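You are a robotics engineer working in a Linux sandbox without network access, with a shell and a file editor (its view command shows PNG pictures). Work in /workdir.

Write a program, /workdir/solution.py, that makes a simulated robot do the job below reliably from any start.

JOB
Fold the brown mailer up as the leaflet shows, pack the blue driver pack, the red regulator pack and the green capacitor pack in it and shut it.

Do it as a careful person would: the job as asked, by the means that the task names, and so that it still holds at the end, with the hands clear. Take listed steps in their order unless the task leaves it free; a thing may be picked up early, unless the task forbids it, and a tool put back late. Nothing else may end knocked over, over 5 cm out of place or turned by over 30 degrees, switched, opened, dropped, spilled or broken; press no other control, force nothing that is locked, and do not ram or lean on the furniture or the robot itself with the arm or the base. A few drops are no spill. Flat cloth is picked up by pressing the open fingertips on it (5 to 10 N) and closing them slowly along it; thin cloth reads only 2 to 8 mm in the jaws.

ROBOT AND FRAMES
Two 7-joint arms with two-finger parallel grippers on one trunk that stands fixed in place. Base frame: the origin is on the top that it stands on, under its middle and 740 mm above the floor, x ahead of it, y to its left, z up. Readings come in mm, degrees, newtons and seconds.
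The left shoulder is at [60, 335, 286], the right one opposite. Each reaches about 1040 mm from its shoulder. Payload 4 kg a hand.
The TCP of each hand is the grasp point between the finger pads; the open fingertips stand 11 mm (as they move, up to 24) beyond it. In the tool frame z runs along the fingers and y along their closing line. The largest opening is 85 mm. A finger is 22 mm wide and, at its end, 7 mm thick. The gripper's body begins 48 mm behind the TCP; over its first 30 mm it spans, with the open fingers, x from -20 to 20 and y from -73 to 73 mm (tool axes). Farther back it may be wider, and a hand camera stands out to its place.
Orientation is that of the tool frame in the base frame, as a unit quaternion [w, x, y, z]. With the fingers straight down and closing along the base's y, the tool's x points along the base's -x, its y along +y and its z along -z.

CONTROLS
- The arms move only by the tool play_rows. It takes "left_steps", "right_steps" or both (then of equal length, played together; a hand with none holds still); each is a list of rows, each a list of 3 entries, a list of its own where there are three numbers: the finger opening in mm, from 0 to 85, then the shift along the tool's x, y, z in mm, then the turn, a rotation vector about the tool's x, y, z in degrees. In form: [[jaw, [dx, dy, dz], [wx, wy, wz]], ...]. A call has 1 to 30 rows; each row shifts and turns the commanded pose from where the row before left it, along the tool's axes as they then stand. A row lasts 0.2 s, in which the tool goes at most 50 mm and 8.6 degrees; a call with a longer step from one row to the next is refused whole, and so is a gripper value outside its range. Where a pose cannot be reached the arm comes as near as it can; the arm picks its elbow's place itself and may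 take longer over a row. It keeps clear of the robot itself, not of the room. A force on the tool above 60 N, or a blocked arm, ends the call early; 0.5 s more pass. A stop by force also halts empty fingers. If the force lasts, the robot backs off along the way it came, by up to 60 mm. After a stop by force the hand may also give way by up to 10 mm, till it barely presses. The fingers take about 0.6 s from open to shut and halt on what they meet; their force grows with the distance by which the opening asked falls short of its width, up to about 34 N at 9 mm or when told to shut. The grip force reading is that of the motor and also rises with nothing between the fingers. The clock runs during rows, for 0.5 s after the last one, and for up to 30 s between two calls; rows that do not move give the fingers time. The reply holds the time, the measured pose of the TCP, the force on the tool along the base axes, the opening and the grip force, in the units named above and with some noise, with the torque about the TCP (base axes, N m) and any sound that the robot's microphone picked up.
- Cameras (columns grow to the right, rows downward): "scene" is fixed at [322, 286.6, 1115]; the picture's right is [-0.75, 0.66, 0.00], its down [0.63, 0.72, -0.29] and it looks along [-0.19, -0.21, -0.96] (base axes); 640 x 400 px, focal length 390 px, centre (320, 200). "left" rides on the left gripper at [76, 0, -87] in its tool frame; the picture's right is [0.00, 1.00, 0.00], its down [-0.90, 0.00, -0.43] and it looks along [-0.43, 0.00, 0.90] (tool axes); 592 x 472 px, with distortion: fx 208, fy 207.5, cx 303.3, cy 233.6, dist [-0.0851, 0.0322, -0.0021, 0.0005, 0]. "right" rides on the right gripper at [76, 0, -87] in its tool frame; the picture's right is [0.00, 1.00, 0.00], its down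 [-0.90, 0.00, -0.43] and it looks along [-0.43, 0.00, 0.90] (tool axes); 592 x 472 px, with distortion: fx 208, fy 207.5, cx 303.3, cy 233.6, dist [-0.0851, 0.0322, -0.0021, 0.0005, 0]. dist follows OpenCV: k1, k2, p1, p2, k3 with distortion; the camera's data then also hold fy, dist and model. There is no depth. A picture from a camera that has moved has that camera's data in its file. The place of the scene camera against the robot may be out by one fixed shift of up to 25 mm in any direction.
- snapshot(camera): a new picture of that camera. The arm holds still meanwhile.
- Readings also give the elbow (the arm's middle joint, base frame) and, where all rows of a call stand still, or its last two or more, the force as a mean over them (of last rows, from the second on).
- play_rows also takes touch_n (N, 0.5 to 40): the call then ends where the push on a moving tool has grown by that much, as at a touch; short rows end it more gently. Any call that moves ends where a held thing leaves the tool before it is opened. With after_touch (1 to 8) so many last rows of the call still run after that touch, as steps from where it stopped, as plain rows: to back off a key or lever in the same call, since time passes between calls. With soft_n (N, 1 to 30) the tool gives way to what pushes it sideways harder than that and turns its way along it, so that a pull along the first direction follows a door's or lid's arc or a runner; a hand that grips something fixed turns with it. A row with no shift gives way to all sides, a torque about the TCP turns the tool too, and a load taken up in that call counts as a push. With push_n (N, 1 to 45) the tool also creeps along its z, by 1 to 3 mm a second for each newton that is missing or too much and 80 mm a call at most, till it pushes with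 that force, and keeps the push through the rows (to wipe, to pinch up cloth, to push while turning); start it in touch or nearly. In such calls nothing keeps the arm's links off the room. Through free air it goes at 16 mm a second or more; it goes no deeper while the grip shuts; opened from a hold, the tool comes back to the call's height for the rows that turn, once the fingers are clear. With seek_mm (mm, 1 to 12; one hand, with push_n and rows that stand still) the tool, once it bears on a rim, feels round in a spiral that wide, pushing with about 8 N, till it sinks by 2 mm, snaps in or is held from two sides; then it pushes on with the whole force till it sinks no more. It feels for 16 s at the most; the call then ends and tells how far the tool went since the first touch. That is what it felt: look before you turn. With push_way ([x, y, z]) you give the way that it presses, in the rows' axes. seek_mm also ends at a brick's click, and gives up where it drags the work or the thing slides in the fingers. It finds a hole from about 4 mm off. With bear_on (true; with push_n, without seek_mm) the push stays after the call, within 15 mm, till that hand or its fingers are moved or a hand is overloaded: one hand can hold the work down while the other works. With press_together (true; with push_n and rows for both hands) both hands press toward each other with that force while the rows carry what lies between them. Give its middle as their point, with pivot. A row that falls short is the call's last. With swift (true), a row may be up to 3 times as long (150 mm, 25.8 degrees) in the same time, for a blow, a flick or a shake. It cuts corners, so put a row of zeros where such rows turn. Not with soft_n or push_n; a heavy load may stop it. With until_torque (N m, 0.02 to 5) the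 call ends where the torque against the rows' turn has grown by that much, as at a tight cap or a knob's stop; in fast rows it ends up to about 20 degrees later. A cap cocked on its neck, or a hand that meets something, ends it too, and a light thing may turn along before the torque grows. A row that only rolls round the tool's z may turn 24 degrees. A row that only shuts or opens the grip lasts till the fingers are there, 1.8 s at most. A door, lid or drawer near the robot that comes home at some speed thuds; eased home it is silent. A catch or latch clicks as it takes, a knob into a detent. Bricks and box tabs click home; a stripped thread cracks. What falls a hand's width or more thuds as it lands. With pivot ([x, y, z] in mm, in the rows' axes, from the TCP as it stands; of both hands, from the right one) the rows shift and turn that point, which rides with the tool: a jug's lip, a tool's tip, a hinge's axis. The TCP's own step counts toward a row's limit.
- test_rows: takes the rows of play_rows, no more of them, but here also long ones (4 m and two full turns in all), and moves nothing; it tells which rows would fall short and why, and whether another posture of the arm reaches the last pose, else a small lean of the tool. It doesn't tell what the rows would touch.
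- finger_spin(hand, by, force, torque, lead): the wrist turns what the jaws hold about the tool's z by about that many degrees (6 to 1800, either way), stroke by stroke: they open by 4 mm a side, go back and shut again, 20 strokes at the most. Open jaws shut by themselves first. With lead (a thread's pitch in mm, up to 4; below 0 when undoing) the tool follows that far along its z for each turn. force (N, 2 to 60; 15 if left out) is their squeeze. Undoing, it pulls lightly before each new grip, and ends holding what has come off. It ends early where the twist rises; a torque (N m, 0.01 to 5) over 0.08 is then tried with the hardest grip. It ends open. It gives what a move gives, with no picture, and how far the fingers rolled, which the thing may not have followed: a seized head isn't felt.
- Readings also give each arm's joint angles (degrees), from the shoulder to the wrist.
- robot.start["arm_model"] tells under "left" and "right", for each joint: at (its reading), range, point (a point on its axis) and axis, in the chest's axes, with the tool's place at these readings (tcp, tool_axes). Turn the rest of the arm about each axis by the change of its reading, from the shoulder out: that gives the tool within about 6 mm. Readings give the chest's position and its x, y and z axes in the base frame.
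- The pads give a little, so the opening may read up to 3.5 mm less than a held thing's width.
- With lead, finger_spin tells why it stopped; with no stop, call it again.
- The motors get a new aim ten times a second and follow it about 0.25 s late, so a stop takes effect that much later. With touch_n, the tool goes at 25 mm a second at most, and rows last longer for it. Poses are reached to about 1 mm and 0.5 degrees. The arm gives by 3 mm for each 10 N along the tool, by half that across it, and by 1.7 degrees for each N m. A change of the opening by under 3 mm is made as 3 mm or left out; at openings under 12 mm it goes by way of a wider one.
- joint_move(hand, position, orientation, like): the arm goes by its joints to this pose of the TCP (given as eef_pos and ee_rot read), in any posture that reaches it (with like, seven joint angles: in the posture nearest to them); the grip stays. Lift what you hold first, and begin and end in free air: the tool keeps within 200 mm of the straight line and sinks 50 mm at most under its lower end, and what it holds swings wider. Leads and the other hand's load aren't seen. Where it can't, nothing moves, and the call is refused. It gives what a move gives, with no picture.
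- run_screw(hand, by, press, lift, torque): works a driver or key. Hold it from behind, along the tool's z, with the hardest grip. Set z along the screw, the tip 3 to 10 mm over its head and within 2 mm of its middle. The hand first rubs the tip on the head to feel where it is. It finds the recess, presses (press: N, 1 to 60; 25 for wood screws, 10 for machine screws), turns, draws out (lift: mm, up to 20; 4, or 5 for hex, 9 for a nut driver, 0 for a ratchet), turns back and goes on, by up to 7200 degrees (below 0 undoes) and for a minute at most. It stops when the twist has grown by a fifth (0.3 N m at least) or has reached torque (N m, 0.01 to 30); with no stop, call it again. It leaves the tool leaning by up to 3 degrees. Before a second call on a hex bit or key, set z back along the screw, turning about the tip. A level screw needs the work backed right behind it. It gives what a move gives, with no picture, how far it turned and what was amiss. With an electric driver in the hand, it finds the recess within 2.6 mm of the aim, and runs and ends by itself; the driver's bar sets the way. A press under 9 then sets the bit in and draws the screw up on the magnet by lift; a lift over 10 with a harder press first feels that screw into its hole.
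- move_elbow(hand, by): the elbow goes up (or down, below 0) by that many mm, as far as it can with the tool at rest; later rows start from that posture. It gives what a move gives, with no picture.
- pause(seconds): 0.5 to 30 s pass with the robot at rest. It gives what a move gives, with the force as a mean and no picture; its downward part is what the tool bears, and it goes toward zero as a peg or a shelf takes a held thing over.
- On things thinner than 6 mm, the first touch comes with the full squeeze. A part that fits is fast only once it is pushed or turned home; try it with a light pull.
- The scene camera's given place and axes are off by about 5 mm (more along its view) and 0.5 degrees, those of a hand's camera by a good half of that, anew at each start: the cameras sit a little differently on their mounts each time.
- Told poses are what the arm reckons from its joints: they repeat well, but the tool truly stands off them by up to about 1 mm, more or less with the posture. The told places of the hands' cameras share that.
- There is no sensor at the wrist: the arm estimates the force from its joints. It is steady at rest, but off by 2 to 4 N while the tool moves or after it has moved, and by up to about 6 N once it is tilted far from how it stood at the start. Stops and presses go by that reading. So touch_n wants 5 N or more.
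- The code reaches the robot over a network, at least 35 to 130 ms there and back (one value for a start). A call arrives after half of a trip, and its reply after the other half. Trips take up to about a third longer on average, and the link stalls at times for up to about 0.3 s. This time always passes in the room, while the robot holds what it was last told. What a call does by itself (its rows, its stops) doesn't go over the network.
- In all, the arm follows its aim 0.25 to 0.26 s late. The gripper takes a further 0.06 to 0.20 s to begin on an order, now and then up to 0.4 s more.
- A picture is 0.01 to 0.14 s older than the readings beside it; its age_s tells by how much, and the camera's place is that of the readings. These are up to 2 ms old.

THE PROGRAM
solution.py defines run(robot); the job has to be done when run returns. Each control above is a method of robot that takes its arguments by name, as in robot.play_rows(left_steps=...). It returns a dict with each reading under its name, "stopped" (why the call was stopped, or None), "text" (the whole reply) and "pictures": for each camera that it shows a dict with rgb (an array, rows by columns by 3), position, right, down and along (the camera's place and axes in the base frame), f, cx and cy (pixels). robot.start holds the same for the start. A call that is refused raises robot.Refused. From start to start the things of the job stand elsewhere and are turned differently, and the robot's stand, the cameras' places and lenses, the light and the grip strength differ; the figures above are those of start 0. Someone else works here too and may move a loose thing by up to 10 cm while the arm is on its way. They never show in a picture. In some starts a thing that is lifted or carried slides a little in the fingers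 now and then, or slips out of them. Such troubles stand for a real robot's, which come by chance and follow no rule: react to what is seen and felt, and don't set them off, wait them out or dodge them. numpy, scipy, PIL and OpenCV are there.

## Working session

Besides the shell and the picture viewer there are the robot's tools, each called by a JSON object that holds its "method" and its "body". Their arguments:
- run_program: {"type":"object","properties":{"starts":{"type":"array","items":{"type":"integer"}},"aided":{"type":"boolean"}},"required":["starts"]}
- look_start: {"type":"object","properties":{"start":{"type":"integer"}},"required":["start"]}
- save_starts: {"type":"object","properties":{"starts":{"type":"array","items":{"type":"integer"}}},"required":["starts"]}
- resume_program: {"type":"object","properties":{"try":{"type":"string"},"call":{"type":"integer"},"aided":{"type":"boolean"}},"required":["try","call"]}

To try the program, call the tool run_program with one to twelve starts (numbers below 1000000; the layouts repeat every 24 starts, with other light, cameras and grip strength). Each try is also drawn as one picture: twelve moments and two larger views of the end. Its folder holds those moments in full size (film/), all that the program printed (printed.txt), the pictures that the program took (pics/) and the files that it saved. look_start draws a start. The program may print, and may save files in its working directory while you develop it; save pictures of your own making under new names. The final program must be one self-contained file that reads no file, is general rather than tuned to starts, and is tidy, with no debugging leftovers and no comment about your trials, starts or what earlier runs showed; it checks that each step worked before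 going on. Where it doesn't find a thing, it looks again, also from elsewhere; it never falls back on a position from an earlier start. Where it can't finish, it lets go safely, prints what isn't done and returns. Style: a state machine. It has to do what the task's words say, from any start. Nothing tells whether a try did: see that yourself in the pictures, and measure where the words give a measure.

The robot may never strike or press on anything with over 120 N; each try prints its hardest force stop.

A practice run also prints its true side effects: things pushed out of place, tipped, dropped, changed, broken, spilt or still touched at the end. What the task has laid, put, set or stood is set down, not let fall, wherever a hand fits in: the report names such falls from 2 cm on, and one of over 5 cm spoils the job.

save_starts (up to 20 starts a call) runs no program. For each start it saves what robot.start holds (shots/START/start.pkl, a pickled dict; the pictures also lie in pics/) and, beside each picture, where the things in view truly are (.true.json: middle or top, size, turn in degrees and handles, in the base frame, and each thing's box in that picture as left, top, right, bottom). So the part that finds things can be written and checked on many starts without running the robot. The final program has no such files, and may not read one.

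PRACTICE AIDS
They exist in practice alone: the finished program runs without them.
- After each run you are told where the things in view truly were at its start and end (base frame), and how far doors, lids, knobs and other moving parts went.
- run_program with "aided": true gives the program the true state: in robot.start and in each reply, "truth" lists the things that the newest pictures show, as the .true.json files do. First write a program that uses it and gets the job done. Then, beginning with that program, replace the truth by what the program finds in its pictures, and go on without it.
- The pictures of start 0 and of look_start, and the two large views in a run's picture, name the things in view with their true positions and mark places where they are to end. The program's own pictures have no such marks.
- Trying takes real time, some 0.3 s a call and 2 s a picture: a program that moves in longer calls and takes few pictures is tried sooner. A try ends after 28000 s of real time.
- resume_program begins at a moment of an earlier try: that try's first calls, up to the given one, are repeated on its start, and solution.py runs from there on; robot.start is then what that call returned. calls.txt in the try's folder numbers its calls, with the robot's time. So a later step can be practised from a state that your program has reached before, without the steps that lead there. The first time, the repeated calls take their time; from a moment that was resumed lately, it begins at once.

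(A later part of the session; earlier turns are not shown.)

```bash
cd /workdir; cat dev/run.py dev/go.sh dev/lg.sh dev/build.py
```

```text
# dev wrapper: logging, truth eyes, pickled states (dev only)
import sys,os,glob,pickle,time,re,traceback,types; sys.path.insert(0,'/workdir/dev')
import numpy as np, build, rooms
S=build.load(); sys.modules['S']=S
np.set_printoptions(precision=0,suppress=True,linewidth=200)
LOG=None
def log(*a):
    global LOG
    if LOG is None: LOG=open('log.txt','w')
    print(*a,file=LOG); LOG.flush()
TN={'front wall':'front','back wall':'back','lid':'lid','tuck flap':'flap'}
for w,s in(('left',-1),('right',1)):
    for a,b in(('front ear','front ear'),('back ear','back ear'),('outer wall','outer'),('wall top','top'),('inner wall','inner'),('lid wing','wing')): TN[w+' '+a]=(b,s)
def short(k): return {'front':'F','back':'B','lid':'L','flap':'T'}[k] if isinstance(k,str) else ''.join(w[0] for w in k[0].split())+'+-'[k[1]<0]
PN={'red':'red regulator pack','green':'green capacitor pack','blue':'blue driver pack'}
class Spy:
    def __init__(s,robot):
        s.r=robot; s.tag=None; s.start=robot.start; s.Refused=robot.Refused; s.truth={}; s.fresh=set(); s.t=robot.start['t']; s.job=None; s.last={}; s.verbose=0; s.n=0; s.rep=robot.start; s.note(robot.start)
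    def note(s,rep):
        s.fresh=set(); s.t=rep.get('t',s.t); s.rep={**s.rep,**rep}
        for t in rep.get('truth',[]) or []:
            if isinstance(t,dict): s.truth[t['name']]=t; s.fresh.add(t['name'])
        for l in rep.get('text','').split('\n'):
            if any(w in l for w in('sound','heard','short','click')): log('   >>%.0f'%s.t,l[:160])
        if rep.get('stopped'): log('   stopped %.0f:'%s.t,rep['stopped'][:150])
    def box(s): t=s.truth['brown mailer']; return S.Place(t['centre'][0],t['centre'][1],t['yaw'])
    def pack(s,n): t=s.truth[PN[n]]; return S.Place(t['centre'][0],t['centre'][1],t['yaw'])
    def angles(s,fresh=False): return {v:s.truth['brown mailer '+k]['now'] for k,v in TN.items() if 'brown mailer '+k in (s.fresh if fresh else s.truth)}
    def st(s,tag,hands=True):
        if 'brown mailer' not in s.truth: log('%5.1f %s'%(s.t,tag)); return
        m=s.truth['brown mailer']; f=s.job.place if s.job and s.job.place else s.box(); R=s.rep
        hs=' '.join('%s%s F%s g%.0f'%(h[0].upper(),f.from_base(R[h+'_eef_pos']),np.array(R[h+'_wrist_force'])@f.axes,R[h+'_grip_width']) for h in S.HANDS if R[h+'_eef_pos'][2]<300) if hands else ''
        hs=re.sub(r'\s+',' ',hs.replace('.','')).replace('[ ','[')
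        A=s.angles(); ch={k:v for k,v in A.items() if abs(v-getattr(s,'last',{}).get(k,0))>0.6 or not hands and abs(v)>0.6}; s.last={**getattr(s,'last',{}),**ch}
        log('%5.1f %s'%(s.t,tag),hs,'|%s%d,%d,%d y%d t%d|'%('' if 'brown mailer' in s.fresh else '?',*m['centre'],m['yaw'],m['tilt']),' '.join('%s=%.0f'%(short(k),v) for k,v in ch.items()),*['tab%s'%np.array2string(S.on_panel(A,('inner',d),d*240,30)[::2],precision=1) for d in(1,-1) if A.get(('inner',d),0)>70 and any(k[1]==d and k[0] in('outer','top','inner') for k in ch)])
    def __getattr__(s,name):
        fn=getattr(s.__dict__['r'],name)
        def call(**k):
            try: rep=fn(**k)
            except s.Refused as e: log('   refused',name,str(e)[:200]); raise
            if name=='test_rows':
                if 'every row' not in rep['text']: log('   test',np.array(s.rep[list(k)[0][:-6]+'_joint angles']),rep['text'][:200])
                return rep
            s.note(rep)
            if name=='snapshot':
                s.n+=1; pic=rep['pictures'][k['camera']]; j=s.job
                pickle.dump(dict(pic=pic,camera=k['camera'],truth=dict(s.truth),fresh=set(s.fresh),t=s.t,tag=s.tag,belief=j and j.place and ((j.place.x,j.place.y,j.place.yaw),dict(j.angles)),cams=j and {h:(c.mount,c.table) for h,c in j.cameras.items()},reading={a:b for a,b in s.rep.items() if a.startswith(('left','right'))}),open('pic_%06.1f_%s.pkl'%(s.t,k['camera']),'wb'))
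            elif s.verbose and name!='joint_move': s.st(name[:4])
            return rep
        return call
def dplace(p,t,sym=360): return '(%+.1f %+.1f %+.1f)'%(p.x-t.x,p.y-t.y,(p.yaw-t.yaw+sym/2)%sym-sym/2)
class TruthJob(S.Job):
    # the real job, logging its beliefs against the truth
    def inspect(s):
        spy=s.hands.robot; spy.tag=('inspect',s.outcomes); hope=s.outcomes[0]; t=time.process_time(); V=super().inspect()
        if 'brown mailer' in spy.truth:
            T=spy.angles(); log('   inspect %d views %.0fs'%(len(V),time.process_time()-t),dplace(s.place,spy.box()),'sup%.2f/%d'%s.figure().support(V),' '.join('%s=%.0f%+.0f'%(short(k),T[k],s.angles[k]-T[k]) for k in T if k in hope or abs(s.angles[k]-T[k])>3),*[n+dplace(p,spy.pack(n),180) for n,p in s.loose.items() if PN[n] in spy.fresh and np.linalg.norm(p.origin-spy.pack(n).origin)>5])
        else: log('   inspect %d views'%len(V),s.place,'sup%.2f/%d'%s.figure().support(V),' '.join('%s=%.0f'%(short(k),s.angles[k]) for k in hope))
        return V
    def confirm(s,hand):
        spy=s.hands.robot; spy.tag='see'; p=s.place
        try: super().confirm(hand)
        finally:
            if 'brown mailer' in spy.truth:
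                e=np.linalg.norm(s.place.origin-spy.box().origin)
                if e>2.5 or abs(S.wrap(s.place.yaw-spy.box().yaw))>1.5 or s.place is p: log('   confirm %.0f'%spy.t,dplace(p,spy.box()),'>',dplace(s.place,spy.box()),'kept'*(s.place is p))
    def pick(s,hand,g):
        spy=s.hands.robot; spy.tag=('pack',g.name); p=s.loose[g.name]
        try: super().pick(hand,g)
        finally: log('   pick %.0f'%spy.t,g.name,hand,'tilt',g.tilt,'skew',g.skew,*([dplace(p,spy.pack(g.name),180),'>',dplace(s.loose[g.name],spy.pack(g.name),180)] if PN[g.name] in spy.truth else []),'w%.1f'%s.hands.width(hand))
    def see_packed(s,name,V):
        spy=s.hands.robot; r=super().see_packed(name,V); t=spy.truth.get(PN[name])
        log('   packed',name,r,*([s.place.from_base(t['centre']),'y%.0f'%S.wrap(t['yaw']-s.place.yaw),'t',t.get('tilt')] if t else [])); return r
    def survey(s):
        spy=s.hands.robot; spy.tag='survey'; r=super().survey()
        if 'brown mailer' in spy.truth: log('   survey',dplace(s.place,spy.box()),*[n+dplace(p,spy.pack(n),180) for n,p in s.loose.items() if PN[n] in spy.truth],'far',s.room.far)
        return r
S.print=lambda *a:(log('!!',*a),print(*a))
def _plan(s,ways,shapes=({},)):
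    t=time.process_time(); p=_plan0(s,ways,shapes)
    log('   plan %.0fs:'%(time.process_time()-t),p and ('way %d by %s'%(ways.index(p.way),p.worker),[(list(g),str(pl[-1])) for g,pl in p.drags],p.blocking)); return p
_plan0=S.Bench.plan; S.Bench.plan=_plan
def save(job,state):
    d={k:v for k,v in job.__dict__.items() if k not in('hands','holding','room')}
    if job.room and not os.path.exists('room.pkl'): pickle.dump(job.room,open('room.pkl','wb'))
    key=None
    if job.holding and len(job.holding)==1:
        (h,path),=job.holding.items()
        key=next(((h,n,k) for n in('DEEP_PINCHES','SHALLOW_PINCHES') for k,v in getattr(S,n).items() if v is path),(h,None,path))
    spy=job.hands.robot
    pickle.dump((d,key,job.hands.aim,state,spy.truth,{k:v for k,v in spy.rep.items() if k not in('pictures','arm_model')}),open('state_%06.1f.pkl'%spy.t,'wb'))
def begin(robot,cls=TruthJob,resume=None):
    spy=Spy(robot); state='survey'
    if resume:
        fs=glob.glob('/workdir/runs/%s/state_*.pkl'%resume); f=min(fs,key=lambda f:abs(float(f.split('_')[-1][:-4])-spy.t)); log('resume',f,spy.t)
        d,key,aim,state,truth,rep=pickle.load(open(f,'rb'))
        job=cls.__new__(cls); job.__dict__.update(d); job.room=pickle.load(open('/workdir/runs/%s/room.pkl'%resume,'rb')); spy.start={**rep,**robot.start}; spy.rep=spy.start; spy.truth={**truth,**spy.truth}
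        job.hands=S.Hands(spy); job.hands.aim=aim
        st=pickle.load(open('/workdir/shots/%d/start.pkl'%job.layout,'rb')); job.arms={h:S.Arm(h,st) for h in S.HANDS}
        job.packed=set(job.packed)
        job.holding=key and {key[0]:getattr(S,key[1])[key[2]] if key[1] else key[2]}
    else:
        job=cls(spy)
        e=np.array(robot.start['left_eef_pos'])
        job.layout=min(range(24),key=lambda i:np.linalg.norm(np.array(START[i])-[*e,*robot.start['right_eef_pos']]))
    spy.job=job
    return job,state,spy
def drive(job,state,until='done',verbose=(),troubles=6):
    spy=job.hands.robot; n=0; t=-9
    while state!=until and state!='done':
        n+=state=='recover'
        if n>troubles: log('too many troubles'); break
        if spy.t>t: save(job,state); spy.st('== '+state,state=='recover'); t=spy.t
        spy.verbose=state in verbose or verbose=='all'
        try: state=job.advance(state)
        except Exception: log(traceback.format_exc()); break
    save(job,state); spy.st('== end '+state,False); return state
START=pickle.load(open('/workdir/dev/starts.pkl','rb'))
#!/bin/bash
# usage: go.sh 'begin args' 'drive args' [extra code]
cat > /workdir/solution.py <<F
import sys; sys.path.insert(0,'/workdir/dev')
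from run import *
def run(robot):
    job,state,spy=begin(robot,$1)
    $3
    drive(job,state,$2)
F
cd /workdir && python3 -c "import solution"
#!/bin/bash
d=$(ls -d /workdir/runs/$1*|tail -1); cut -c1-${2:-170} $d/log.txt | awk '!/play/ || /=/'
import glob,sys,types
def source(): return ''.join(open(f).read() for f in sorted(glob.glob('/workdir/dev/[a-z]_*.py')))
def load():
    m=types.ModuleType('S'); open('/tmp/S_built.py','w').write(source()); exec(compile(source(),'/tmp/S_built.py','exec'),m.__dict__); return m
if __name__=='__main__': open('/workdir/solution.py','w').write(source())
```

```bash
cd /workdir; cat dev/a_geom.py dev/c_model.py dev/d_bot.py
```

```text
import re
from collections import Counter
from itertools import groupby, product

import cv2
import numpy as np
from scipy import ndimage, sparse
from scipy.sparse.csgraph import dijkstra
from scipy.spatial import cKDTree
from scipy.spatial.transform import Rotation

HANDS = ("left", "right")
OTHER = {"left": "right", "right": "left"}
SIDE = {"left": 1, "right": -1}
EX, EY, EZ = np.eye(3)


# ---------------------------------------------------------------- geometry

def vec(*values):
    return np.array(values, float)


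def unit(v):
    return np.asarray(v, float) / np.linalg.norm(v)


def dot(a, b):
    return a[..., 0] * b[..., 0] + a[..., 1] * b[..., 1] + a[..., 2] * b[..., 2]


def turn(axis, degrees):
    return Rotation.from_rotvec(unit(axis) * np.radians(degrees)).as_matrix()


def cos(degrees):
    return np.cos(np.radians(degrees))


def sin(degrees):
    return np.sin(np.radians(degrees))


def wrap(degrees):
    return degrees - 360.0 * np.rint(degrees / 360.0)


def upright(camera_side):
    """Tool orientation with the fingers straight down and the camera on the given side."""
    x = unit([camera_side[0], camera_side[1], 0.0])
    return np.column_stack([x, np.cross(-EZ, x), -EZ])


def lean(toward, degrees):
    """Rotation that tips the wrist of an upright hand toward a level direction."""
    return turn(np.cross(EZ, toward), degrees)


class Place:
    """A frame lying on the table: origin and turn about the vertical."""

    def __init__(self, x, y, yaw):
        self.x, self.y, self.yaw = float(x), float(y), float(yaw)
        self.origin = vec(x, y, 0)
        self.axes = turn(EZ, yaw)

    def to_base(self, points):
        return np.asarray(points, float) @ self.axes.T + self.origin

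    def from_base(self, points):
        return (np.asarray(points, float) - self.origin) @ self.axes

    def poses(self, path):
        return [Pose(self.to_base(p.at), self.axes @ p.axes, p.jaw, p.rows) for p in path]

    def near(self, other, distance, degrees):
        return np.linalg.norm(self.origin - other.origin) < distance and abs(wrap(self.yaw - other.yaw)) < degrees

    def __repr__(self):
        return f"({self.x:.1f}, {self.y:.1f}, {self.yaw:.1f} deg)"


class Pose:
    """A waypoint of a hand: TCP, tool axes, opening, and the least number of rows to get there."""

    def __init__(self, at, axes, jaw, rows=1):
        self.at, self.axes, self.jaw, self.rows = np.asarray(at, float), axes, float(jaw), rows

    def moved(self, shift=(0, 0, 0), jaw=None, rows=1):
        return Pose(self.at + np.asarray(shift, float), self.axes, self.jaw if jaw is None else jaw, rows)

    def back(self, distance, jaw=None, rows=1):
        return self.moved(-distance * self.axes[:, 2], jaw, rows)

    def raised(self, height):
        return self.moved((0, 0, max(0.0, height - self.at[2])))

    def swung(self, axis, centre, degrees, rows=1):
        spin = turn(axis, degrees)
        return Pose(centre + spin @ (self.at - centre), spin @ self.axes, self.jaw, rows)

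    def kept(self, seconds):
        return self.moved(rows=round(5 * seconds))


FINGER_HALF_WIDTH = 11.0
FINGER_THICKNESS = 7.5


def tip_reach(jaw):
    """How far the fingertips stand beyond the TCP at this opening."""
    return np.sqrt(57.15 ** 2 - (jaw / 2 - 5.3) ** 2) - 32.9


def tip_corners(axes, jaw, finger=None):
    """Corners of the fingertips' ends from the TCP; `finger` is a direction that picks one of the two."""
    sides = (-1, 1) if finger is None else (np.sign(axes[:, 1] @ finger),)
    corners = [(sx * FINGER_HALF_WIDTH, sy * (jaw / 2 + t), tip_reach(jaw))
               for sx in (-1, 1) for sy in sides for t in (0, FINGER_THICKNESS)]
    return np.array(corners) @ axes.T


def tip_at(point, axes, jaw=0.0, toward=(), finger=None, rows=1):
    """The pose that puts the middle of the fingertip at `point`, or, along each of the
    mutually square directions in `toward`, its foremost corner."""
    corners = tip_corners(axes, jaw, finger)
    offset = corners.mean(0)
    for direction in toward:
        offset = offset + direction * ((corners @ direction).max() - offset @ direction)
    return Pose(np.asarray(point, float) - offset, axes, jaw, rows)


def angle_between(a, b):
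    return np.degrees(np.arccos(np.clip((np.sum(a.axes * b.axes) - 1) / 2, -1, 1)))


def between(a, b, share):
    spin = Rotation.from_matrix(a.axes.T @ b.axes).as_rotvec()
    return Pose(a.at + share * (b.at - a.at), a.axes @ Rotation.from_rotvec(share * spin).as_matrix(),
                a.jaw + share * (b.jaw - a.jaw))


def spread(start, path, step, swing):
    """The path cut into steps of at most `step` mm and `swing` degrees."""
    poses = []
    for goal in path:
        angle = angle_between(start, goal)
        count = int(max(goal.rows, np.ceil(np.linalg.norm(goal.at - start.at) / step), np.ceil(angle / swing)))
        for i in range(1, count + 1):
            poses.append(between(start, goal, i / count).moved(jaw=goal.jaw))
        start = goal
    return poses



# ---------------------------------------------------------------- the mailer
# Its frame: origin under the middle of the bottom, x along the length, y toward the lid.

CARD = 3.0
HALF_LENGTH, HALF_WIDTH, WALL = 98.0, 59.0, 67.0
EAR_CREASE, WING_CREASE = 95.0, 87.0
WALL_TOP, INNER_WALL, SIDE_END = 7.0, 65.0, 237.0
LID, FLAP = 115.0, 62.0
SIDE_PANELS = ("outer", "top", "inner")


def mirrored(half):
    return half + [(-x, y) for x, y in reversed(half)]


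def mailer_panels():
    """name: (parent, point on the crease, way from the crease into the panel, flat outline)"""
    panels = {
        "bottom": (None, (0, 0), (0, 1), mirrored([(98, -59), (98, 59)])),
        "front": ("bottom", (0, -59), (0, -1),
                  mirrored([(4, -115), (9, -119), (12, -126), (95, -126), (95, -59)])),
        "back": ("bottom", (0, 59), (0, 1), mirrored([(95, 59), (95, 126)])),
        "lid": ("back", (0, 126), (0, 1), mirrored([(87, 126), (87, 241)])),
        "flap": ("lid", (0, 241), (0, 1), mirrored([(83, 241), (83, 280), (80, 292), (72, 300), (60, 303)])),
    }
    for s in (1, -1):
        for name, parent, crease, outline in (
                ("front ear", "front", 95, [(95, -61), (150, -61), (150, -108.5), (124, -123), (95, -123)]),
                ("back ear", "back", 95, [(95, 61), (150, 61), (150, 108.5), (124, 123), (95, 123)]),
                ("outer", "bottom", 98, [(98, -60.5), (165, -60.5), (165, 60.5), (98, 60.5)]),
                ("top", ("outer", s), 165, [(165, -56), (172, -56), (172, 56), (165, 56)]),
                ("inner", ("top", s), 172, [(172, -56), (237, -54), (237, -42), (239, -42), (239, -20), (237, -20),
                                            (237, 20), (239, 20), (239, 42), (237, 42), (237, 54), (172, 56)]),
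                ("wing", "lid", 87, [(87, 129), (102, 132), (116, 141), (132, 159), (145, 179), (145, 214), (87, 235)])):
            panels[name, s] = (parent, (s * crease, 0), (s, 0), [(s * x, y) for x, y in outline])
    return panels


PANELS = mailer_panels()


def panel_frames(angles, panels=PANELS):
    """For each panel the turn and shift that take it from the flat blank to where it stands."""
    frames = {"bottom": (np.eye(3), np.zeros(3))}
    for name, (parent, point, way, _) in panels.items():
        if parent is not None:
            fold = cv2.Rodrigues(np.radians(angles.get(name, 0.0)) * vec(way[1], -way[0], 0))[0]
            pivot = vec(*point, CARD / 2)
            axes, shift = frames[parent]
            frames[name] = (axes @ fold, axes @ (pivot - fold @ pivot) + shift)
    return frames


def on_panel(angles, name, x, y, z=CARD / 2):
    axes, shift = panel_frames(angles)[name]
    return axes @ vec(x, y, z) + shift


def panel_points(outline, step):
    """Points along a panel's outline and over its face."""
    corners = np.array(outline, np.float32)
    points = [p for a, b in zip(corners, np.roll(corners, -1, 0))
              for p in np.linspace(a, b, int(np.linalg.norm(b - a) / step) + 1, endpoint=False)]
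    xs, ys = (np.arange(low + step, high - step / 2, 1.5 * step) for low, high in zip(corners.min(0), corners.max(0)))
    points += [(x, y) for x in xs for y in ys if cv2.pointPolygonTest(corners, (float(x), float(y)), False) > 0]
    return np.column_stack([points, np.full(len(points), CARD / 2)])


PANEL_POINTS = {name: panel_points(panel[3], 30) for name, panel in PANELS.items()}


def mailer_points(angles):
    frames = panel_frames(angles)
    return np.vstack([points @ frames[name][0].T + frames[name][1] for name, points in PANEL_POINTS.items()])


PACKS = {"red": vec(75, 46, 22), "green": vec(70, 36, 22), "blue": vec(100, 40, 22)}


def carton_panels(size):
    """A pack as a small folded carton; all its creases stand square."""
    x, y, high = (size - CARD) * (0.5, 0.5, 1)
    panels = {"bottom": (None, (0, 0), (0, 1), mirrored([(x, -y), (x, y)]))}
    for s in (1, -1):
        panels["side", s] = ("bottom", (0, s * y), (0, s), mirrored([(x, s * y), (x, s * (y + high))]))
        panels["end", s] = ("bottom", (s * x, 0), (s, 0), [(s * x, -y), (s * (x + high), -y), (s * (x + high), y), (s * x, y)])
    panels["top"] = (("side", 1), (0, y + high), (0, 1), mirrored([(x, y + high), (x, 3 * y + high)]))
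    return panels


# ---------------------------------------------------------------- moving the hands

class Trouble(Exception):
    """A step went otherwise than planned."""


class Hands:
    """Both arms: keeps the readings and the pose that each hand was last sent to."""

    def __init__(self, robot):
        self.robot = robot
        self.reading = dict(robot.start)
        self.aim = {hand: self.pose(hand) for hand in HANDS}
        self.laden, self.clicks = False, 0

    def pose(self, hand):
        w, x, y, z = self.reading[hand + "_ee_rot"]
        return Pose(self.reading[hand + "_eef_pos"], Rotation.from_quat([x, y, z, w]).as_matrix(),
                    np.clip(self.width(hand), 0, 85))

    def width(self, hand):
        return self.reading[hand + "_grip_width"]

    def joints(self, hand):
        return np.array(self.reading[hand + "_joint angles"], float)

    def force(self, hand):
        return np.array(self.reading[hand + "_wrist_force"], float)

    def note(self, reply):
        self.reading.update(reply)
        self.clicks += "".join(re.findall("heard.*", reply["text"])).count("click")
        return reply

    def wait(self, seconds):
        self.note(self.robot.pause(seconds=seconds))

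    def look(self, camera):
        return self.note(self.robot.snapshot(camera=camera))["pictures"][camera]

    def resync(self, hand):
        self.aim[hand] = self.pose(hand).moved(jaw=self.aim[hand].jaw)

    def rows(self, hand, poses):
        rows, last = [], self.aim[hand]
        for pose in poses:
            spin = Rotation.from_matrix(last.axes.T @ pose.axes).as_rotvec()
            rows.append([pose.jaw, (last.axes.T @ (pose.at - last.at)).tolist(), np.degrees(spin).tolist()])
            last = pose
        return rows

    def play(self, paths, step=45.0, swing=8.0, **options):
        """Moves the hands along their paths together; returns why that was stopped, or None. Card
        that slips off the fingertips stops a call too: then the rest of the path is taken up again."""
        poses = {hand: spread(self.aim[hand], path, step, swing) for hand, path in paths.items()}
        count = max(len(p) for p in poses.values())
        poses = {hand: p + p[-1:] * (count - len(p)) for hand, p in poses.items()}
        while count:
            part = {hand: p[:30] for hand, p in poses.items()}
            steps = {hand + "_steps": self.rows(hand, p) for hand, p in part.items()}
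            stopped = self.note(self.robot.play_rows(**steps, **options))["stopped"]
            row = re.search(r"row (\d+)", stopped or "")
            done = min(int(row[1]) if row else 30, count)
            self.aim.update({hand: p[done - 1] for hand, p in part.items()})
            short = [hand for hand in part if np.linalg.norm(self.pose(hand).at - self.aim[hand].at) > 25]
            if stopped or short:
                aims = dict(self.aim)
                for hand in HANDS:
                    self.resync(hand)
                if self.laden or "left the tool" not in (stopped or ""):
                    return stopped or f"the {short[0]} arm fell short"
                for hand in HANDS:
                    if hand not in paths and np.linalg.norm(aims[hand].at - self.aim[hand].at) > 2:
                        self.go(hand, [aims[hand]])
                return self.play({hand: p[done:] or p[-1:] for hand, p in poses.items()}, step, swing, **options)
            poses, count = {hand: p[done:] for hand, p in poses.items()}, count - done
        return None

    def go(self, hand, path, step=45.0, swing=8.0):
        stopped = self.play({hand: path}, step, swing)
        if stopped:
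            raise Trouble(stopped)

    def joints_allow(self, hand, path):
        poses = [path[i] for i in np.unique(np.linspace(0, len(path) - 1, 30).astype(int))]
        return "at its end" not in self.robot.test_rows(**{hand + "_steps": self.rows(hand, poses)})["text"]

    def joint_move(self, hand, pose, like):
        x, y, z, w = Rotation.from_matrix(pose.axes).as_quat().tolist()
        try:
            reply = self.robot.joint_move(hand=hand, position=pose.at.tolist(), orientation=[w, x, y, z],
                                          like=[float(angle) for angle in like])
        except self.robot.Refused as refusal:
            raise Trouble(str(refusal)) from refusal
        self.note(reply)
        self.resync(hand)
        if reply["stopped"]:
            raise Trouble(reply["stopped"])
```

```bash
cd /workdir; cat dev/h_job.py
```

```text
# ---------------------------------------------------------------- the robot at the table

STATIONS = ((340, 400), (290, 110))
SURVEY_HEIGHT, EYE_HEIGHT = 470.0, 440.0
CAMERA_PLACE = vec(76, 0, -87)


class Bench:
    """What the robot believes about the things on the table, and the moves that all steps share."""

    def __init__(self, robot):
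        self.hands = Hands(robot)
        self.arms = {hand: Arm(hand, robot.start) for hand in HANDS}
        self.cameras = {hand: Camera() for hand in HANDS}
        self.room = self.place = self.holding = self.fetching = self.just_found = None
        self.angles, self.outcomes = dict.fromkeys(PANELS, 0.0), [{}]
        self.loose, self.packed, self.latched, self.visits = {}, set(), set(), Counter()

    def balls(self, hand, path):
        at, axes = sampled(path)
        slack, joints, elbow, wrist = self.arms[hand].follow(at[None], axes[None])
        return slack[0], joints[0], self.arms[hand].balls(at, axes, elbow[0], wrist[0])

    def present_balls(self, hand):
        pose, arm = self.hands.pose(hand), self.arms[hand]
        return arm.balls(pose.at, pose.axes, np.array(self.hands.reading[hand + "_elbow"]),
                         pose.at - arm.tool * pose.axes[:, 2])

    def rise(self, hand):
        if self.hands.aim[hand].at[2] < CLEAR_HEIGHT - 10:
            self.hands.go(hand, way_up(self.hands.aim[hand]))

    def nearest(self, hand, poses):
        """Of these poses, the one within easy reach that the joints get to soonest."""
        at, axes = np.array([[p.at] for p in poses]), np.array([[p.axes] for p in poses])
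        slack, joints, _, _ = self.arms[hand].follow(at, axes)
        strain = 20 * np.maximum(EASY_SLACK - slack, 0) + 5 * np.abs(joints[:, 0, 2])
        best = np.argmin(np.abs(joints[:, 0] - self.hands.joints(hand)).max(1) + strain)
        return poses[best], joints[best, 0]

    def stand_aside(self, hand):
        spot = vec(400, 430 * SIDE[hand], CLEAR_HEIGHT + 40)
        self.rise(hand)
        if np.linalg.norm(self.hands.pose(hand).at - spot) > 20:
            poses = [Pose(spot, upright((cos(a), sin(a))), 0) for a in range(0, 360, 30)]
            self.hands.joint_move(hand, *self.nearest(hand, poses))

    def make_way(self, hand, path):
        """Sends the other hand aside if it is idle and near this hand's way."""
        other = OTHER[hand]
        if other not in (self.holding or {}):
            _, _, balls = self.balls(hand, [self.hands.aim[hand].raised(CLEAR_HEIGHT), *path])
            if (gap(balls, ARM_BALLS, self.present_balls(other), ARM_BALLS).min() < 50
                    or SIDE[other] * (self.hands.pose(other).at[1] - path[0].at[1]) < 100):
                self.stand_aside(other)

    def travel(self, hand, pose, joints):
        """Through the free air over the table; by way of the place aside if the robot finds no direct way."""
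        self.rise(hand)
        self.make_way(hand, [pose])
        try:
            self.hands.joint_move(hand, pose, joints)
        except Trouble:
            for idle in set(HANDS) - set(self.holding or {}):
                self.stand_aside(idle)
            self.hands.joint_move(hand, pose, joints)

    def hover(self, hand, path):
        """Takes the hand over the beginning of a path, in the posture that suits all of it."""
        path = from_above(path)
        self.make_way(hand, path)
        for joints in postures(self.balls(hand, path)[1][0]):
            self.travel(hand, path[0], joints)
            if self.hands.joints_allow(hand, [Pose(at, axes, 0) for at, axes in zip(*sampled(path))]):
                return
        raise Trouble(f"the joints of the {hand} arm do not allow the move")

    # -- looking

    def view(self, hand):
        if not self.hands.laden and self.hands.aim[hand].jaw < 85:
            self.hands.go(hand, [self.hands.aim[hand].moved(jaw=85, rows=3)])
        picture, other = self.hands.look(hand), OTHER[hand]
        arms = {arm: np.column_stack([self.present_balls(arm), ARM_BALLS]) for arm in HANDS}
        return View(picture, self.cameras[hand], np.vstack([
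            POST_BALLS, arms[hand][:8], gripper_balls(self.hands.pose(hand), self.hands.laden),
            arms[other], gripper_balls(self.hands.pose(other), False)]))

    def look_around(self, hand, x, y):
        """Four views from one station, with the hand rolled by a quarter turn between them."""
        spot = vec(x, y, SURVEY_HEIGHT)
        out = bearing(*(spot - self.arms[hand].shoulder)[1::-1])
        poses = [Pose(spot, upright((cos(out + a), sin(out + a))), 85) for a in (-135, -45, 45, 135)]
        first, joints = self.nearest(hand, [poses[0], poses[-1]])
        self.travel(hand, first, joints)
        views = [self.view(hand)]
        for pose in poses[1:] if first is poses[0] else poses[-2::-1]:
            self.hands.go(hand, [pose], swing=23)
            views.append(self.view(hand))
        return views

    def look_everywhere(self, attempt):
        """Views of the whole table, from other stations at each attempt."""
        ahead, aside = ((0, 0), (60, -50), (-40, 30))[attempt % 3]
        for hand in HANDS:
            self.rise(hand)
        return [view for x, y in STATIONS for hand in HANDS
                for view in self.look_around(hand, x + ahead, (y + aside) * SIDE[hand])]

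    def look_at(self, point, ahead):
        """Views of a point from so far ahead of it, one by each hand that can get to its own side of it."""
        middle = np.clip(point[1], self.room.ends[0] + 150, self.room.ends[1] - 150)
        goals = {}
        for hand in HANDS:
            eye = vec(np.clip(point[0] + ahead, 200, 470), middle + 150 * SIDE[hand], EYE_HEIGHT)
            out = (eye - point) * (1, 1, 0) + 0.1 * EX
            tilt = lean(out, min(bearing(np.linalg.norm(out), EYE_HEIGHT), 24))
            poses = [Pose(eye - axes @ CAMERA_PLACE, axes, 85)
                     for axes in (tilt @ upright((cos(a), sin(a))) for a in range(0, 360, 30))]
            poses = [pose for pose in poses if pose.at[0] > 165 and SIDE[hand] * (pose.at[1] - middle) > 105
                     and Reach(self.arms[hand], self.room, [pose, pose], Sites([0, 0, 0])).slack[0] >= LEAST_SLACK]
            if poses:
                goals[hand] = self.nearest(hand, poses)
        for hand in sorted(goals, key=lambda hand: SIDE[hand] * (self.hands.pose(hand).at[1] - middle)):
            self.travel(hand, *goals[hand])
        return [self.view(hand) for hand in goals]

    def figure(self, angles=()):
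        return Figure(MAILER, self.place, {**self.angles, **dict(angles)})

    def expect(self, hope, *others):
        """Notes the creases that the coming step should bend, and how else it might end."""
        self.outcomes = [hope, {name: self.angles[name] for name in hope}, *others]

    def mailer_in(self, views, reach):
        """The mailer as these views show it, sought within `reach` of where it was; None if they do not."""
        figure = unfolded(self.figure(), views, self.outcomes)
        if not figure.borne_out(views, 0.8):
            found = [located(self.figure(outcome), views, spots(self.place.origin, reach, 15), range(0, 360, 6))
                     for outcome in self.outcomes]
            place = max(found, key=lambda trial: trial.score(views)).place
            moved = unfolded(Figure(MAILER, place, self.angles), views, self.outcomes)
            figure = max(figure, moved, key=lambda trial: trial.score(views))
        return figure if figure.borne_out(views, 0.72) else None

    def inspect(self):
        """Finds the mailer and the angles of its creases; whatever is not as hoped gets a second look."""
        views = self.look_at(self.place.origin, 40)
        figure = self.mailer_in(views, 150)
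        if figure is None or any(abs(figure.angles[name] - angle) > 12 for name, angle in self.outcomes[0].items()):
            views += self.look_at((figure or self).place.origin, 180 if self.place.x < 340 else -140)
            figure = self.mailer_in(views, 150)
        if figure is None:
            views = self.look_everywhere(self.visits["recover"])
            figure = self.mailer_in(views, 600)
        if figure is None:
            raise Trouble("the mailer is not to be seen")
        self.place, self.angles, self.outcomes = figure.place, squared(figure.angles), [{}]
        for name in self.loose:
            self.see_pack(name, views, 130, 0.75)
        return views

    def confirm(self, hand):
        """Looks whether the mailer still lies where the step was planned for, and takes up small shifts."""
        views = [self.view(hand)]
        figure = fitted(self.figure(), views, dict.fromkeys(loose_creases(self.angles), 2.0), place_doubt=4.0)
        share, count = figure.support(views)
        if count > 30:
            if share < 0.55 or not figure.place.near(self.place, 15, 6):
                raise Trouble("the mailer is not where it was")
            self.place = figure.place

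    def see_pack(self, name, views, reach, share=0.6):
        """Seeks a loose pack where it was and then within `reach` of there, and says whether it was found."""
        known = self.loose.get(name, Place(250, 0, 0))
        figure = fitted(pack_figure(name, known), views, {}, reaches=(4, 3, 2), place_doubt=2.0)
        if name not in self.loose or not figure.borne_out(views, 0.8):
            figure = located(figure, views, spots(known.origin, reach, 10), range(0, 180, 12))
            if not (figure.borne_out(views, share) and figure.colourful(views)):
                return False
        self.loose[name] = Place(figure.place.x, figure.place.y, known.yaw + wrap(2 * (figure.place.yaw - known.yaw)) / 2)
        return True

    def see_packed(self, name, views):
        """Counts a pack as packed if enough of its colour shows inside the mailer, and says whether it does."""
        length, width, height = PACKS[name]
        inside = self.place.to_base(list(product(range(-80, 81, 4), range(-48, 49, 4), [BERTHS[name][3] + height])))
        colour = "pale green" if name == "green" else name
        if 16 * np.nansum(seen_as(colour, views, inside), 1).max() > 0.2 * length * width:
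            del self.loose[name]
            self.packed.add(name)
        return name in self.packed

    def find_pack(self, name):
        """Looks for a pack that got away: where it was last, in the mailer, and then all over the table."""
        if not (self.see_pack(name, self.look_at(self.loose[name].origin, 60), 200)
                or self.latched and self.see_packed(name, self.look_at(self.place.origin, 130))
                or self.see_pack(name, self.look_everywhere(self.visits["recover"]), 1500)):
            raise Trouble(f"the {name} pack is not to be seen")
        self.just_found = name

    # -- holding the mailer

    def follow(self, hand, path, step=15.0, swing=8.0):
        """Plays a path that is given in the mailer's frame; the way to its beginning is through free air."""
        path = self.place.poses(path)
        self.approach(hand, path[0])
        self.hands.go(hand, path, step, swing)

    def approach(self, hand, pose):
        aim = self.hands.aim[hand]
        if np.linalg.norm(pose.at - aim.at) > 60:
            self.hands.go(hand, [pose.raised(min(200, aim.at[2])), pose])

    def withdraw(self, hand, jaw):
        opened = self.hands.aim[hand].moved(jaw=jaw, rows=4 if jaw else 1)
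        away = [opened.back(75), *way_up(opened.back(75))]
        self.make_way(hand, away)
        self.hands.go(hand, [opened, *away])

    def let_go(self):
        for hand, path in (self.holding or {}).items():
            if self.hands.aim[hand].at[2] < CLEAR_HEIGHT - 10:
                self.withdraw(hand, path[0].jaw)
        self.holding = None

    def back_off(self):
        """Takes both hands out of the work, the one that holds the mailer last."""
        if self.hands.laden:
            self.put_back()
        for hand in HANDS:
            aim = self.hands.aim[hand]
            if hand not in (self.holding or {}) and aim.at[2] < CLEAR_HEIGHT - 10:
                self.withdraw(hand, aim.jaw if self.hands.width(hand) < aim.jaw + 1 else min(self.hands.width(hand) + 25, 85))
        self.let_go()

    def take_hold(self, grip):
        """Holds the mailer as `grip` says (a path for each hand in it), unless that is so already."""
        if same_grip(grip, self.holding):
            return
        self.let_go()
        for hand, path in grip.items():
            self.hover(hand, self.place.poses(path))
            self.confirm(hand)
            self.holding = {**(self.holding or {}), hand: path}
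            self.follow(hand, path, 12)
            if path[-1].jaw < path[0].jaw and not 1.0 < self.hands.width(hand) < 9.0:
                raise Trouble("the fingers did not get the card")
        self.holding = grip

    def check_bearing(self, hand):
        if self.hands.force(hand)[2] < 10:
            raise Trouble("the holding hand does not bear on the mailer")

    def drag(self, grip, places):
        self.take_hold(grip)
        stopped = self.hands.play({hand: [place.poses([path[-1].moved()])[0] for place in places]
                                   for hand, path in grip.items()})
        hand, path = next(iter(grip.items()))
        pose = self.hands.pose(hand)
        spin = pose.axes @ path[-1].axes.T
        yaw = np.degrees(np.arctan2(spin[1, 0], spin[0, 0]))
        self.place = Place(*(pose.at - turn(EZ, yaw) @ path[-1].at)[:2], yaw) if stopped else places[-1]
        if stopped:
            raise Trouble(stopped)

    def plan(self, ways, shapes=({},)):
        planner = Planner(self.arms, self.room, self.place, self.angles, self.loose)
        return planner.plan(ways, shapes, planner.grips(self.packed))

    def prepare(self, ways, shapes=({},)):
        """Clears the way, slides the mailer to where the step can be done, takes hold of it, and brings
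        the working hand over it. Returns the way chosen and that hand."""
        for _ in range(5):
            plan = self.plan(ways, shapes)
            if plan is None:
                raise Trouble("no place was found where the arms can do this")
            if not plan.blocking:
                break
            self.set_aside(plan.blocking[0], [place.origin for _, places in plan.drags for place in places])
        else:
            raise Trouble("packs keep lying in the way")
        for grip, places in plan.drags:
            self.drag(grip, places)
        if plan.way.holds:
            self.take_hold({OTHER[plan.worker]: plan.way.holds[0]})
            self.expect(plan.way.held)
            self.angles.update(plan.way.held)
            self.hover(plan.worker, self.place.poses(plan.way.work))
            self.confirm(plan.worker)
        else:
            self.let_go()
        return plan.way, plan.worker

    # -- packs

    def able(self, hand, path, sites):
        return Reach(self.arms[hand], self.room, from_above(path), sites).slack

    def takes(self, choices):
        """Those of the grasps that a hand can reach."""
        place = self.loose[choices[0].name]
        reaches = [(grasp, hand, Reach(self.arms[hand], self.room, from_above(grasp.take), Sites([place.x, place.y, place.yaw])))
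                   for grasp in choices for hand in HANDS]
        return [Take(grasp, hand, reach) for grasp, hand, reach in reaches if reach.slack[0] >= LEAST_SLACK]

    def unhindered(self, takes):
        """Those of the takes that keep clear of the mailer, which is slid away first if there are none."""
        for _ in range(2):
            card = self.place.to_base(mailer_points(self.angles))
            clear = [take for take in takes if card[:, 2].max() < 9 or take.room_left(card[card[:, 2] > 8]) > 3]
            if clear or not takes:
                return clear
            plan = self.plan([Way([[Pose(vec(0, 0, CLEAR_HEIGHT), upright(EX), 0)]], take=take) for take in takes[:6]])
            for grip, places in plan.drags if plan else []:
                self.drag(grip, places)
            self.let_go()
        return []

    def check_load(self):
        hand, grasp = self.fetching
        if abs(self.hands.width(hand) + 1.5 - grasp.width) > 5:
            raise Trouble(f"the fingers do not have the {grasp.name} pack")

    def pick(self, hand, grasp):
        name, self.fetching = grasp.name, (hand, grasp)
        planned = self.loose[name]
        self.hover(hand, planned.poses(grasp.take))
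        self.approach(hand, planned.poses([grasp.take[0].moved((0, 0, 40))])[0])
        seen, self.just_found = self.see_pack(name, [self.view(hand)], 130) or name == self.just_found, None
        if not (seen and self.loose[name].near(planned, 25, 20)):
            raise Trouble(f"the {name} pack is not where it was")
        self.hands.go(hand, self.loose[name].poses(grasp.take), 25)
        self.check_load()
        self.hands.laden = True

    def carry_path(self, hand, start, goal):
        """A low way over the table that keeps the hand and its load off the mailer and the robot."""
        card = self.place.to_base(mailer_points(self.angles))
        spin = Rotation.from_matrix(goal.axes @ start.axes.T).as_rotvec(degrees=True)[2]
        middle = (start.at + goal.at) / 2
        vias = [middle, *self.place.to_base([(-150, -60, 0), (150, -60, 0)]), *[middle + shift * EX for shift in (80, 160)]]
        best = (np.inf, None)
        for rise, via, swing in product((0, 50), vias, (spin, spin - 360 * np.sign(spin))):
            corners = np.array([start.at, vec(*via[:2], middle[2]), goal.at]) + rise * EZ
            lengths = np.cumsum([0, *np.linalg.norm(np.diff(corners, axis=0), axis=1)]) + np.arange(3)
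            path = [Pose([np.interp(share * lengths[-1], lengths, c) for c in corners.T], turn(EZ, share * swing) @ start.axes, 0)
                    for share in np.linspace(0, 1, int(lengths[-1] / 40 + abs(swing) / 20) + 2)]
            slack, joints, balls = self.balls(hand, [start, *path, goal])
            load = np.array([p.at + 20 * p.axes[:, 2] for p in path])
            free = min(gap(balls, ARM_BALLS, card, 0).min(), post_gap(balls[:, 8:], ARM_BALLS[8:], hand).min(), post_gap(load, 55).min(),
                       self.room.clutter_gap(balls, ARM_BALLS).min(), self.room.clutter_gap(load, 55).min())
            low = load[np.abs(self.place.from_base(load)[:, :2]).max(1) > 40]
            free = min(free, gap(low, vec(52), card[card[:, 2] > 80], 0) if len(low) and (card[:, 2] > 80).any() else 99)
            overhang = np.maximum(30 - self.room.inside(load), 0).max()
            cost = lengths[-1] + abs(swing) + 3 * rise + 10 * overhang
            if slack >= LEAST_SLACK / 2 and free > 3 and joints[:, 1].min() > 8 and cost < best[0]:
                best = (cost, [*path, goal])
        return best[1]

    def carry(self, hand, path):
        """Lifts the pack in the hand and takes it over the beginning of `path`."""
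        start = self.hands.aim[hand].raised(path[0].at[2])
        self.hands.go(hand, [start], 30)
        route = self.carry_path(hand, start, path[0])
        if route is None:
            self.hover(hand, path)
            self.approach(hand, path[0])
        else:
            self.make_way(hand, route)
            self.hands.go(hand, route, 30)

    def set_down(self, hand, path, highest=14.0):
        """Lowers the pack until it touches, which may be so much above the expected height, and lets go."""
        over, down, opened, away = path
        self.hands.go(hand, [over])
        stopped = self.hands.play({hand: [down.moved((0, 0, -2))]}, 5, touch_n=8)
        if self.hands.width(hand) < 8 or stopped and self.hands.pose(hand).at[2] - down.at[2] > highest:
            raise Trouble("the pack did not get down to its place")
        self.hands.laden = False
        self.hands.go(hand, [self.hands.aim[hand].moved(jaw=max(opened.jaw, self.hands.width(hand) + 8), rows=5), away], 25)
        self.rise(hand)

    def put_back(self):
        """Returns the pack to where it was taken from; one that is gone is sought under the hand."""
        hand, grasp = self.fetching
        if self.hands.width(hand) > 8:
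            path = grasp.put(self.loose[grasp.name], 0)
            self.carry(hand, path)
            self.set_down(hand, path, np.inf)
        else:
            self.hands.laden = False
            self.loose[grasp.name] = Place(*self.hands.pose(hand).at[:2], 0)

    def set_aside(self, name, busy=()):
        """Moves a loose pack to a spot away from the work, from which a hand can take it nearly upright."""
        self.let_go()
        place = self.loose[name]
        takes = self.unhindered(self.takes(grasps(name, ALL_TILTS)) or self.takes(awkward_grasps(name)))
        rows = np.array(list(product(range(0, 500, 30), range(-600, 601, 30), range(0, 360, 30))), float)
        spots = np.column_stack([rows[:, :2], np.full(len(rows), 11)])
        card = self.place.to_base(mailer_points(self.angles))
        free = np.min([self.room.inside(spots) + 10, self.room.clutter_gap(spots) - 20, post_gap(spots) - 10,
                       np.linalg.norm(spots[:, None, :2] - card[:, :2], axis=2).min(1) - 20,
                       *[pack_gap(other, at, spots) - 40 for other, at in self.loose.items() if other != name]], 0)
        busy = np.array([vec(250, 0, 0), self.place.origin, *busy])
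        away = np.minimum(np.linalg.norm(spots[:, None] - busy, axis=2).min(1), 470)
        cost = 0.15 * np.linalg.norm(spots - place.origin, axis=1) + 0.1 * np.abs(wrap(rows[:, 2] - place.yaw)) - away
        keep = np.flatnonzero(free > 60)
        keep = keep[np.argsort(cost[keep])[:1500]]
        sites, best = Sites(rows[keep]), (np.inf,)
        again = np.max([self.able(hand, [g.shut], sites) for g in grasps(name, (0, 20, -20)) for hand in HANDS], 0)
        for take in takes:
            slack = np.minimum(self.able(take.hand, [take.grasp.shut], sites), again)
            total = np.where(slack >= LEAST_SLACK + 2, cost[keep] + take.cost / 3, np.inf)
            if total.min() < best[0]:
                best = (total.min(), take.hand, take.grasp, Place(*sites.rows[total.argmin()]))
        if best[0] == np.inf:
            raise Trouble(f"the {name} pack cannot be moved")
        _, hand, grasp, spot = best
        path = grasp.put(spot, 0)
        self.pick(hand, grasp)
        self.carry(hand, path)
        self.set_down(hand, path)
        self.loose[name], self.fetching = spot, None
```

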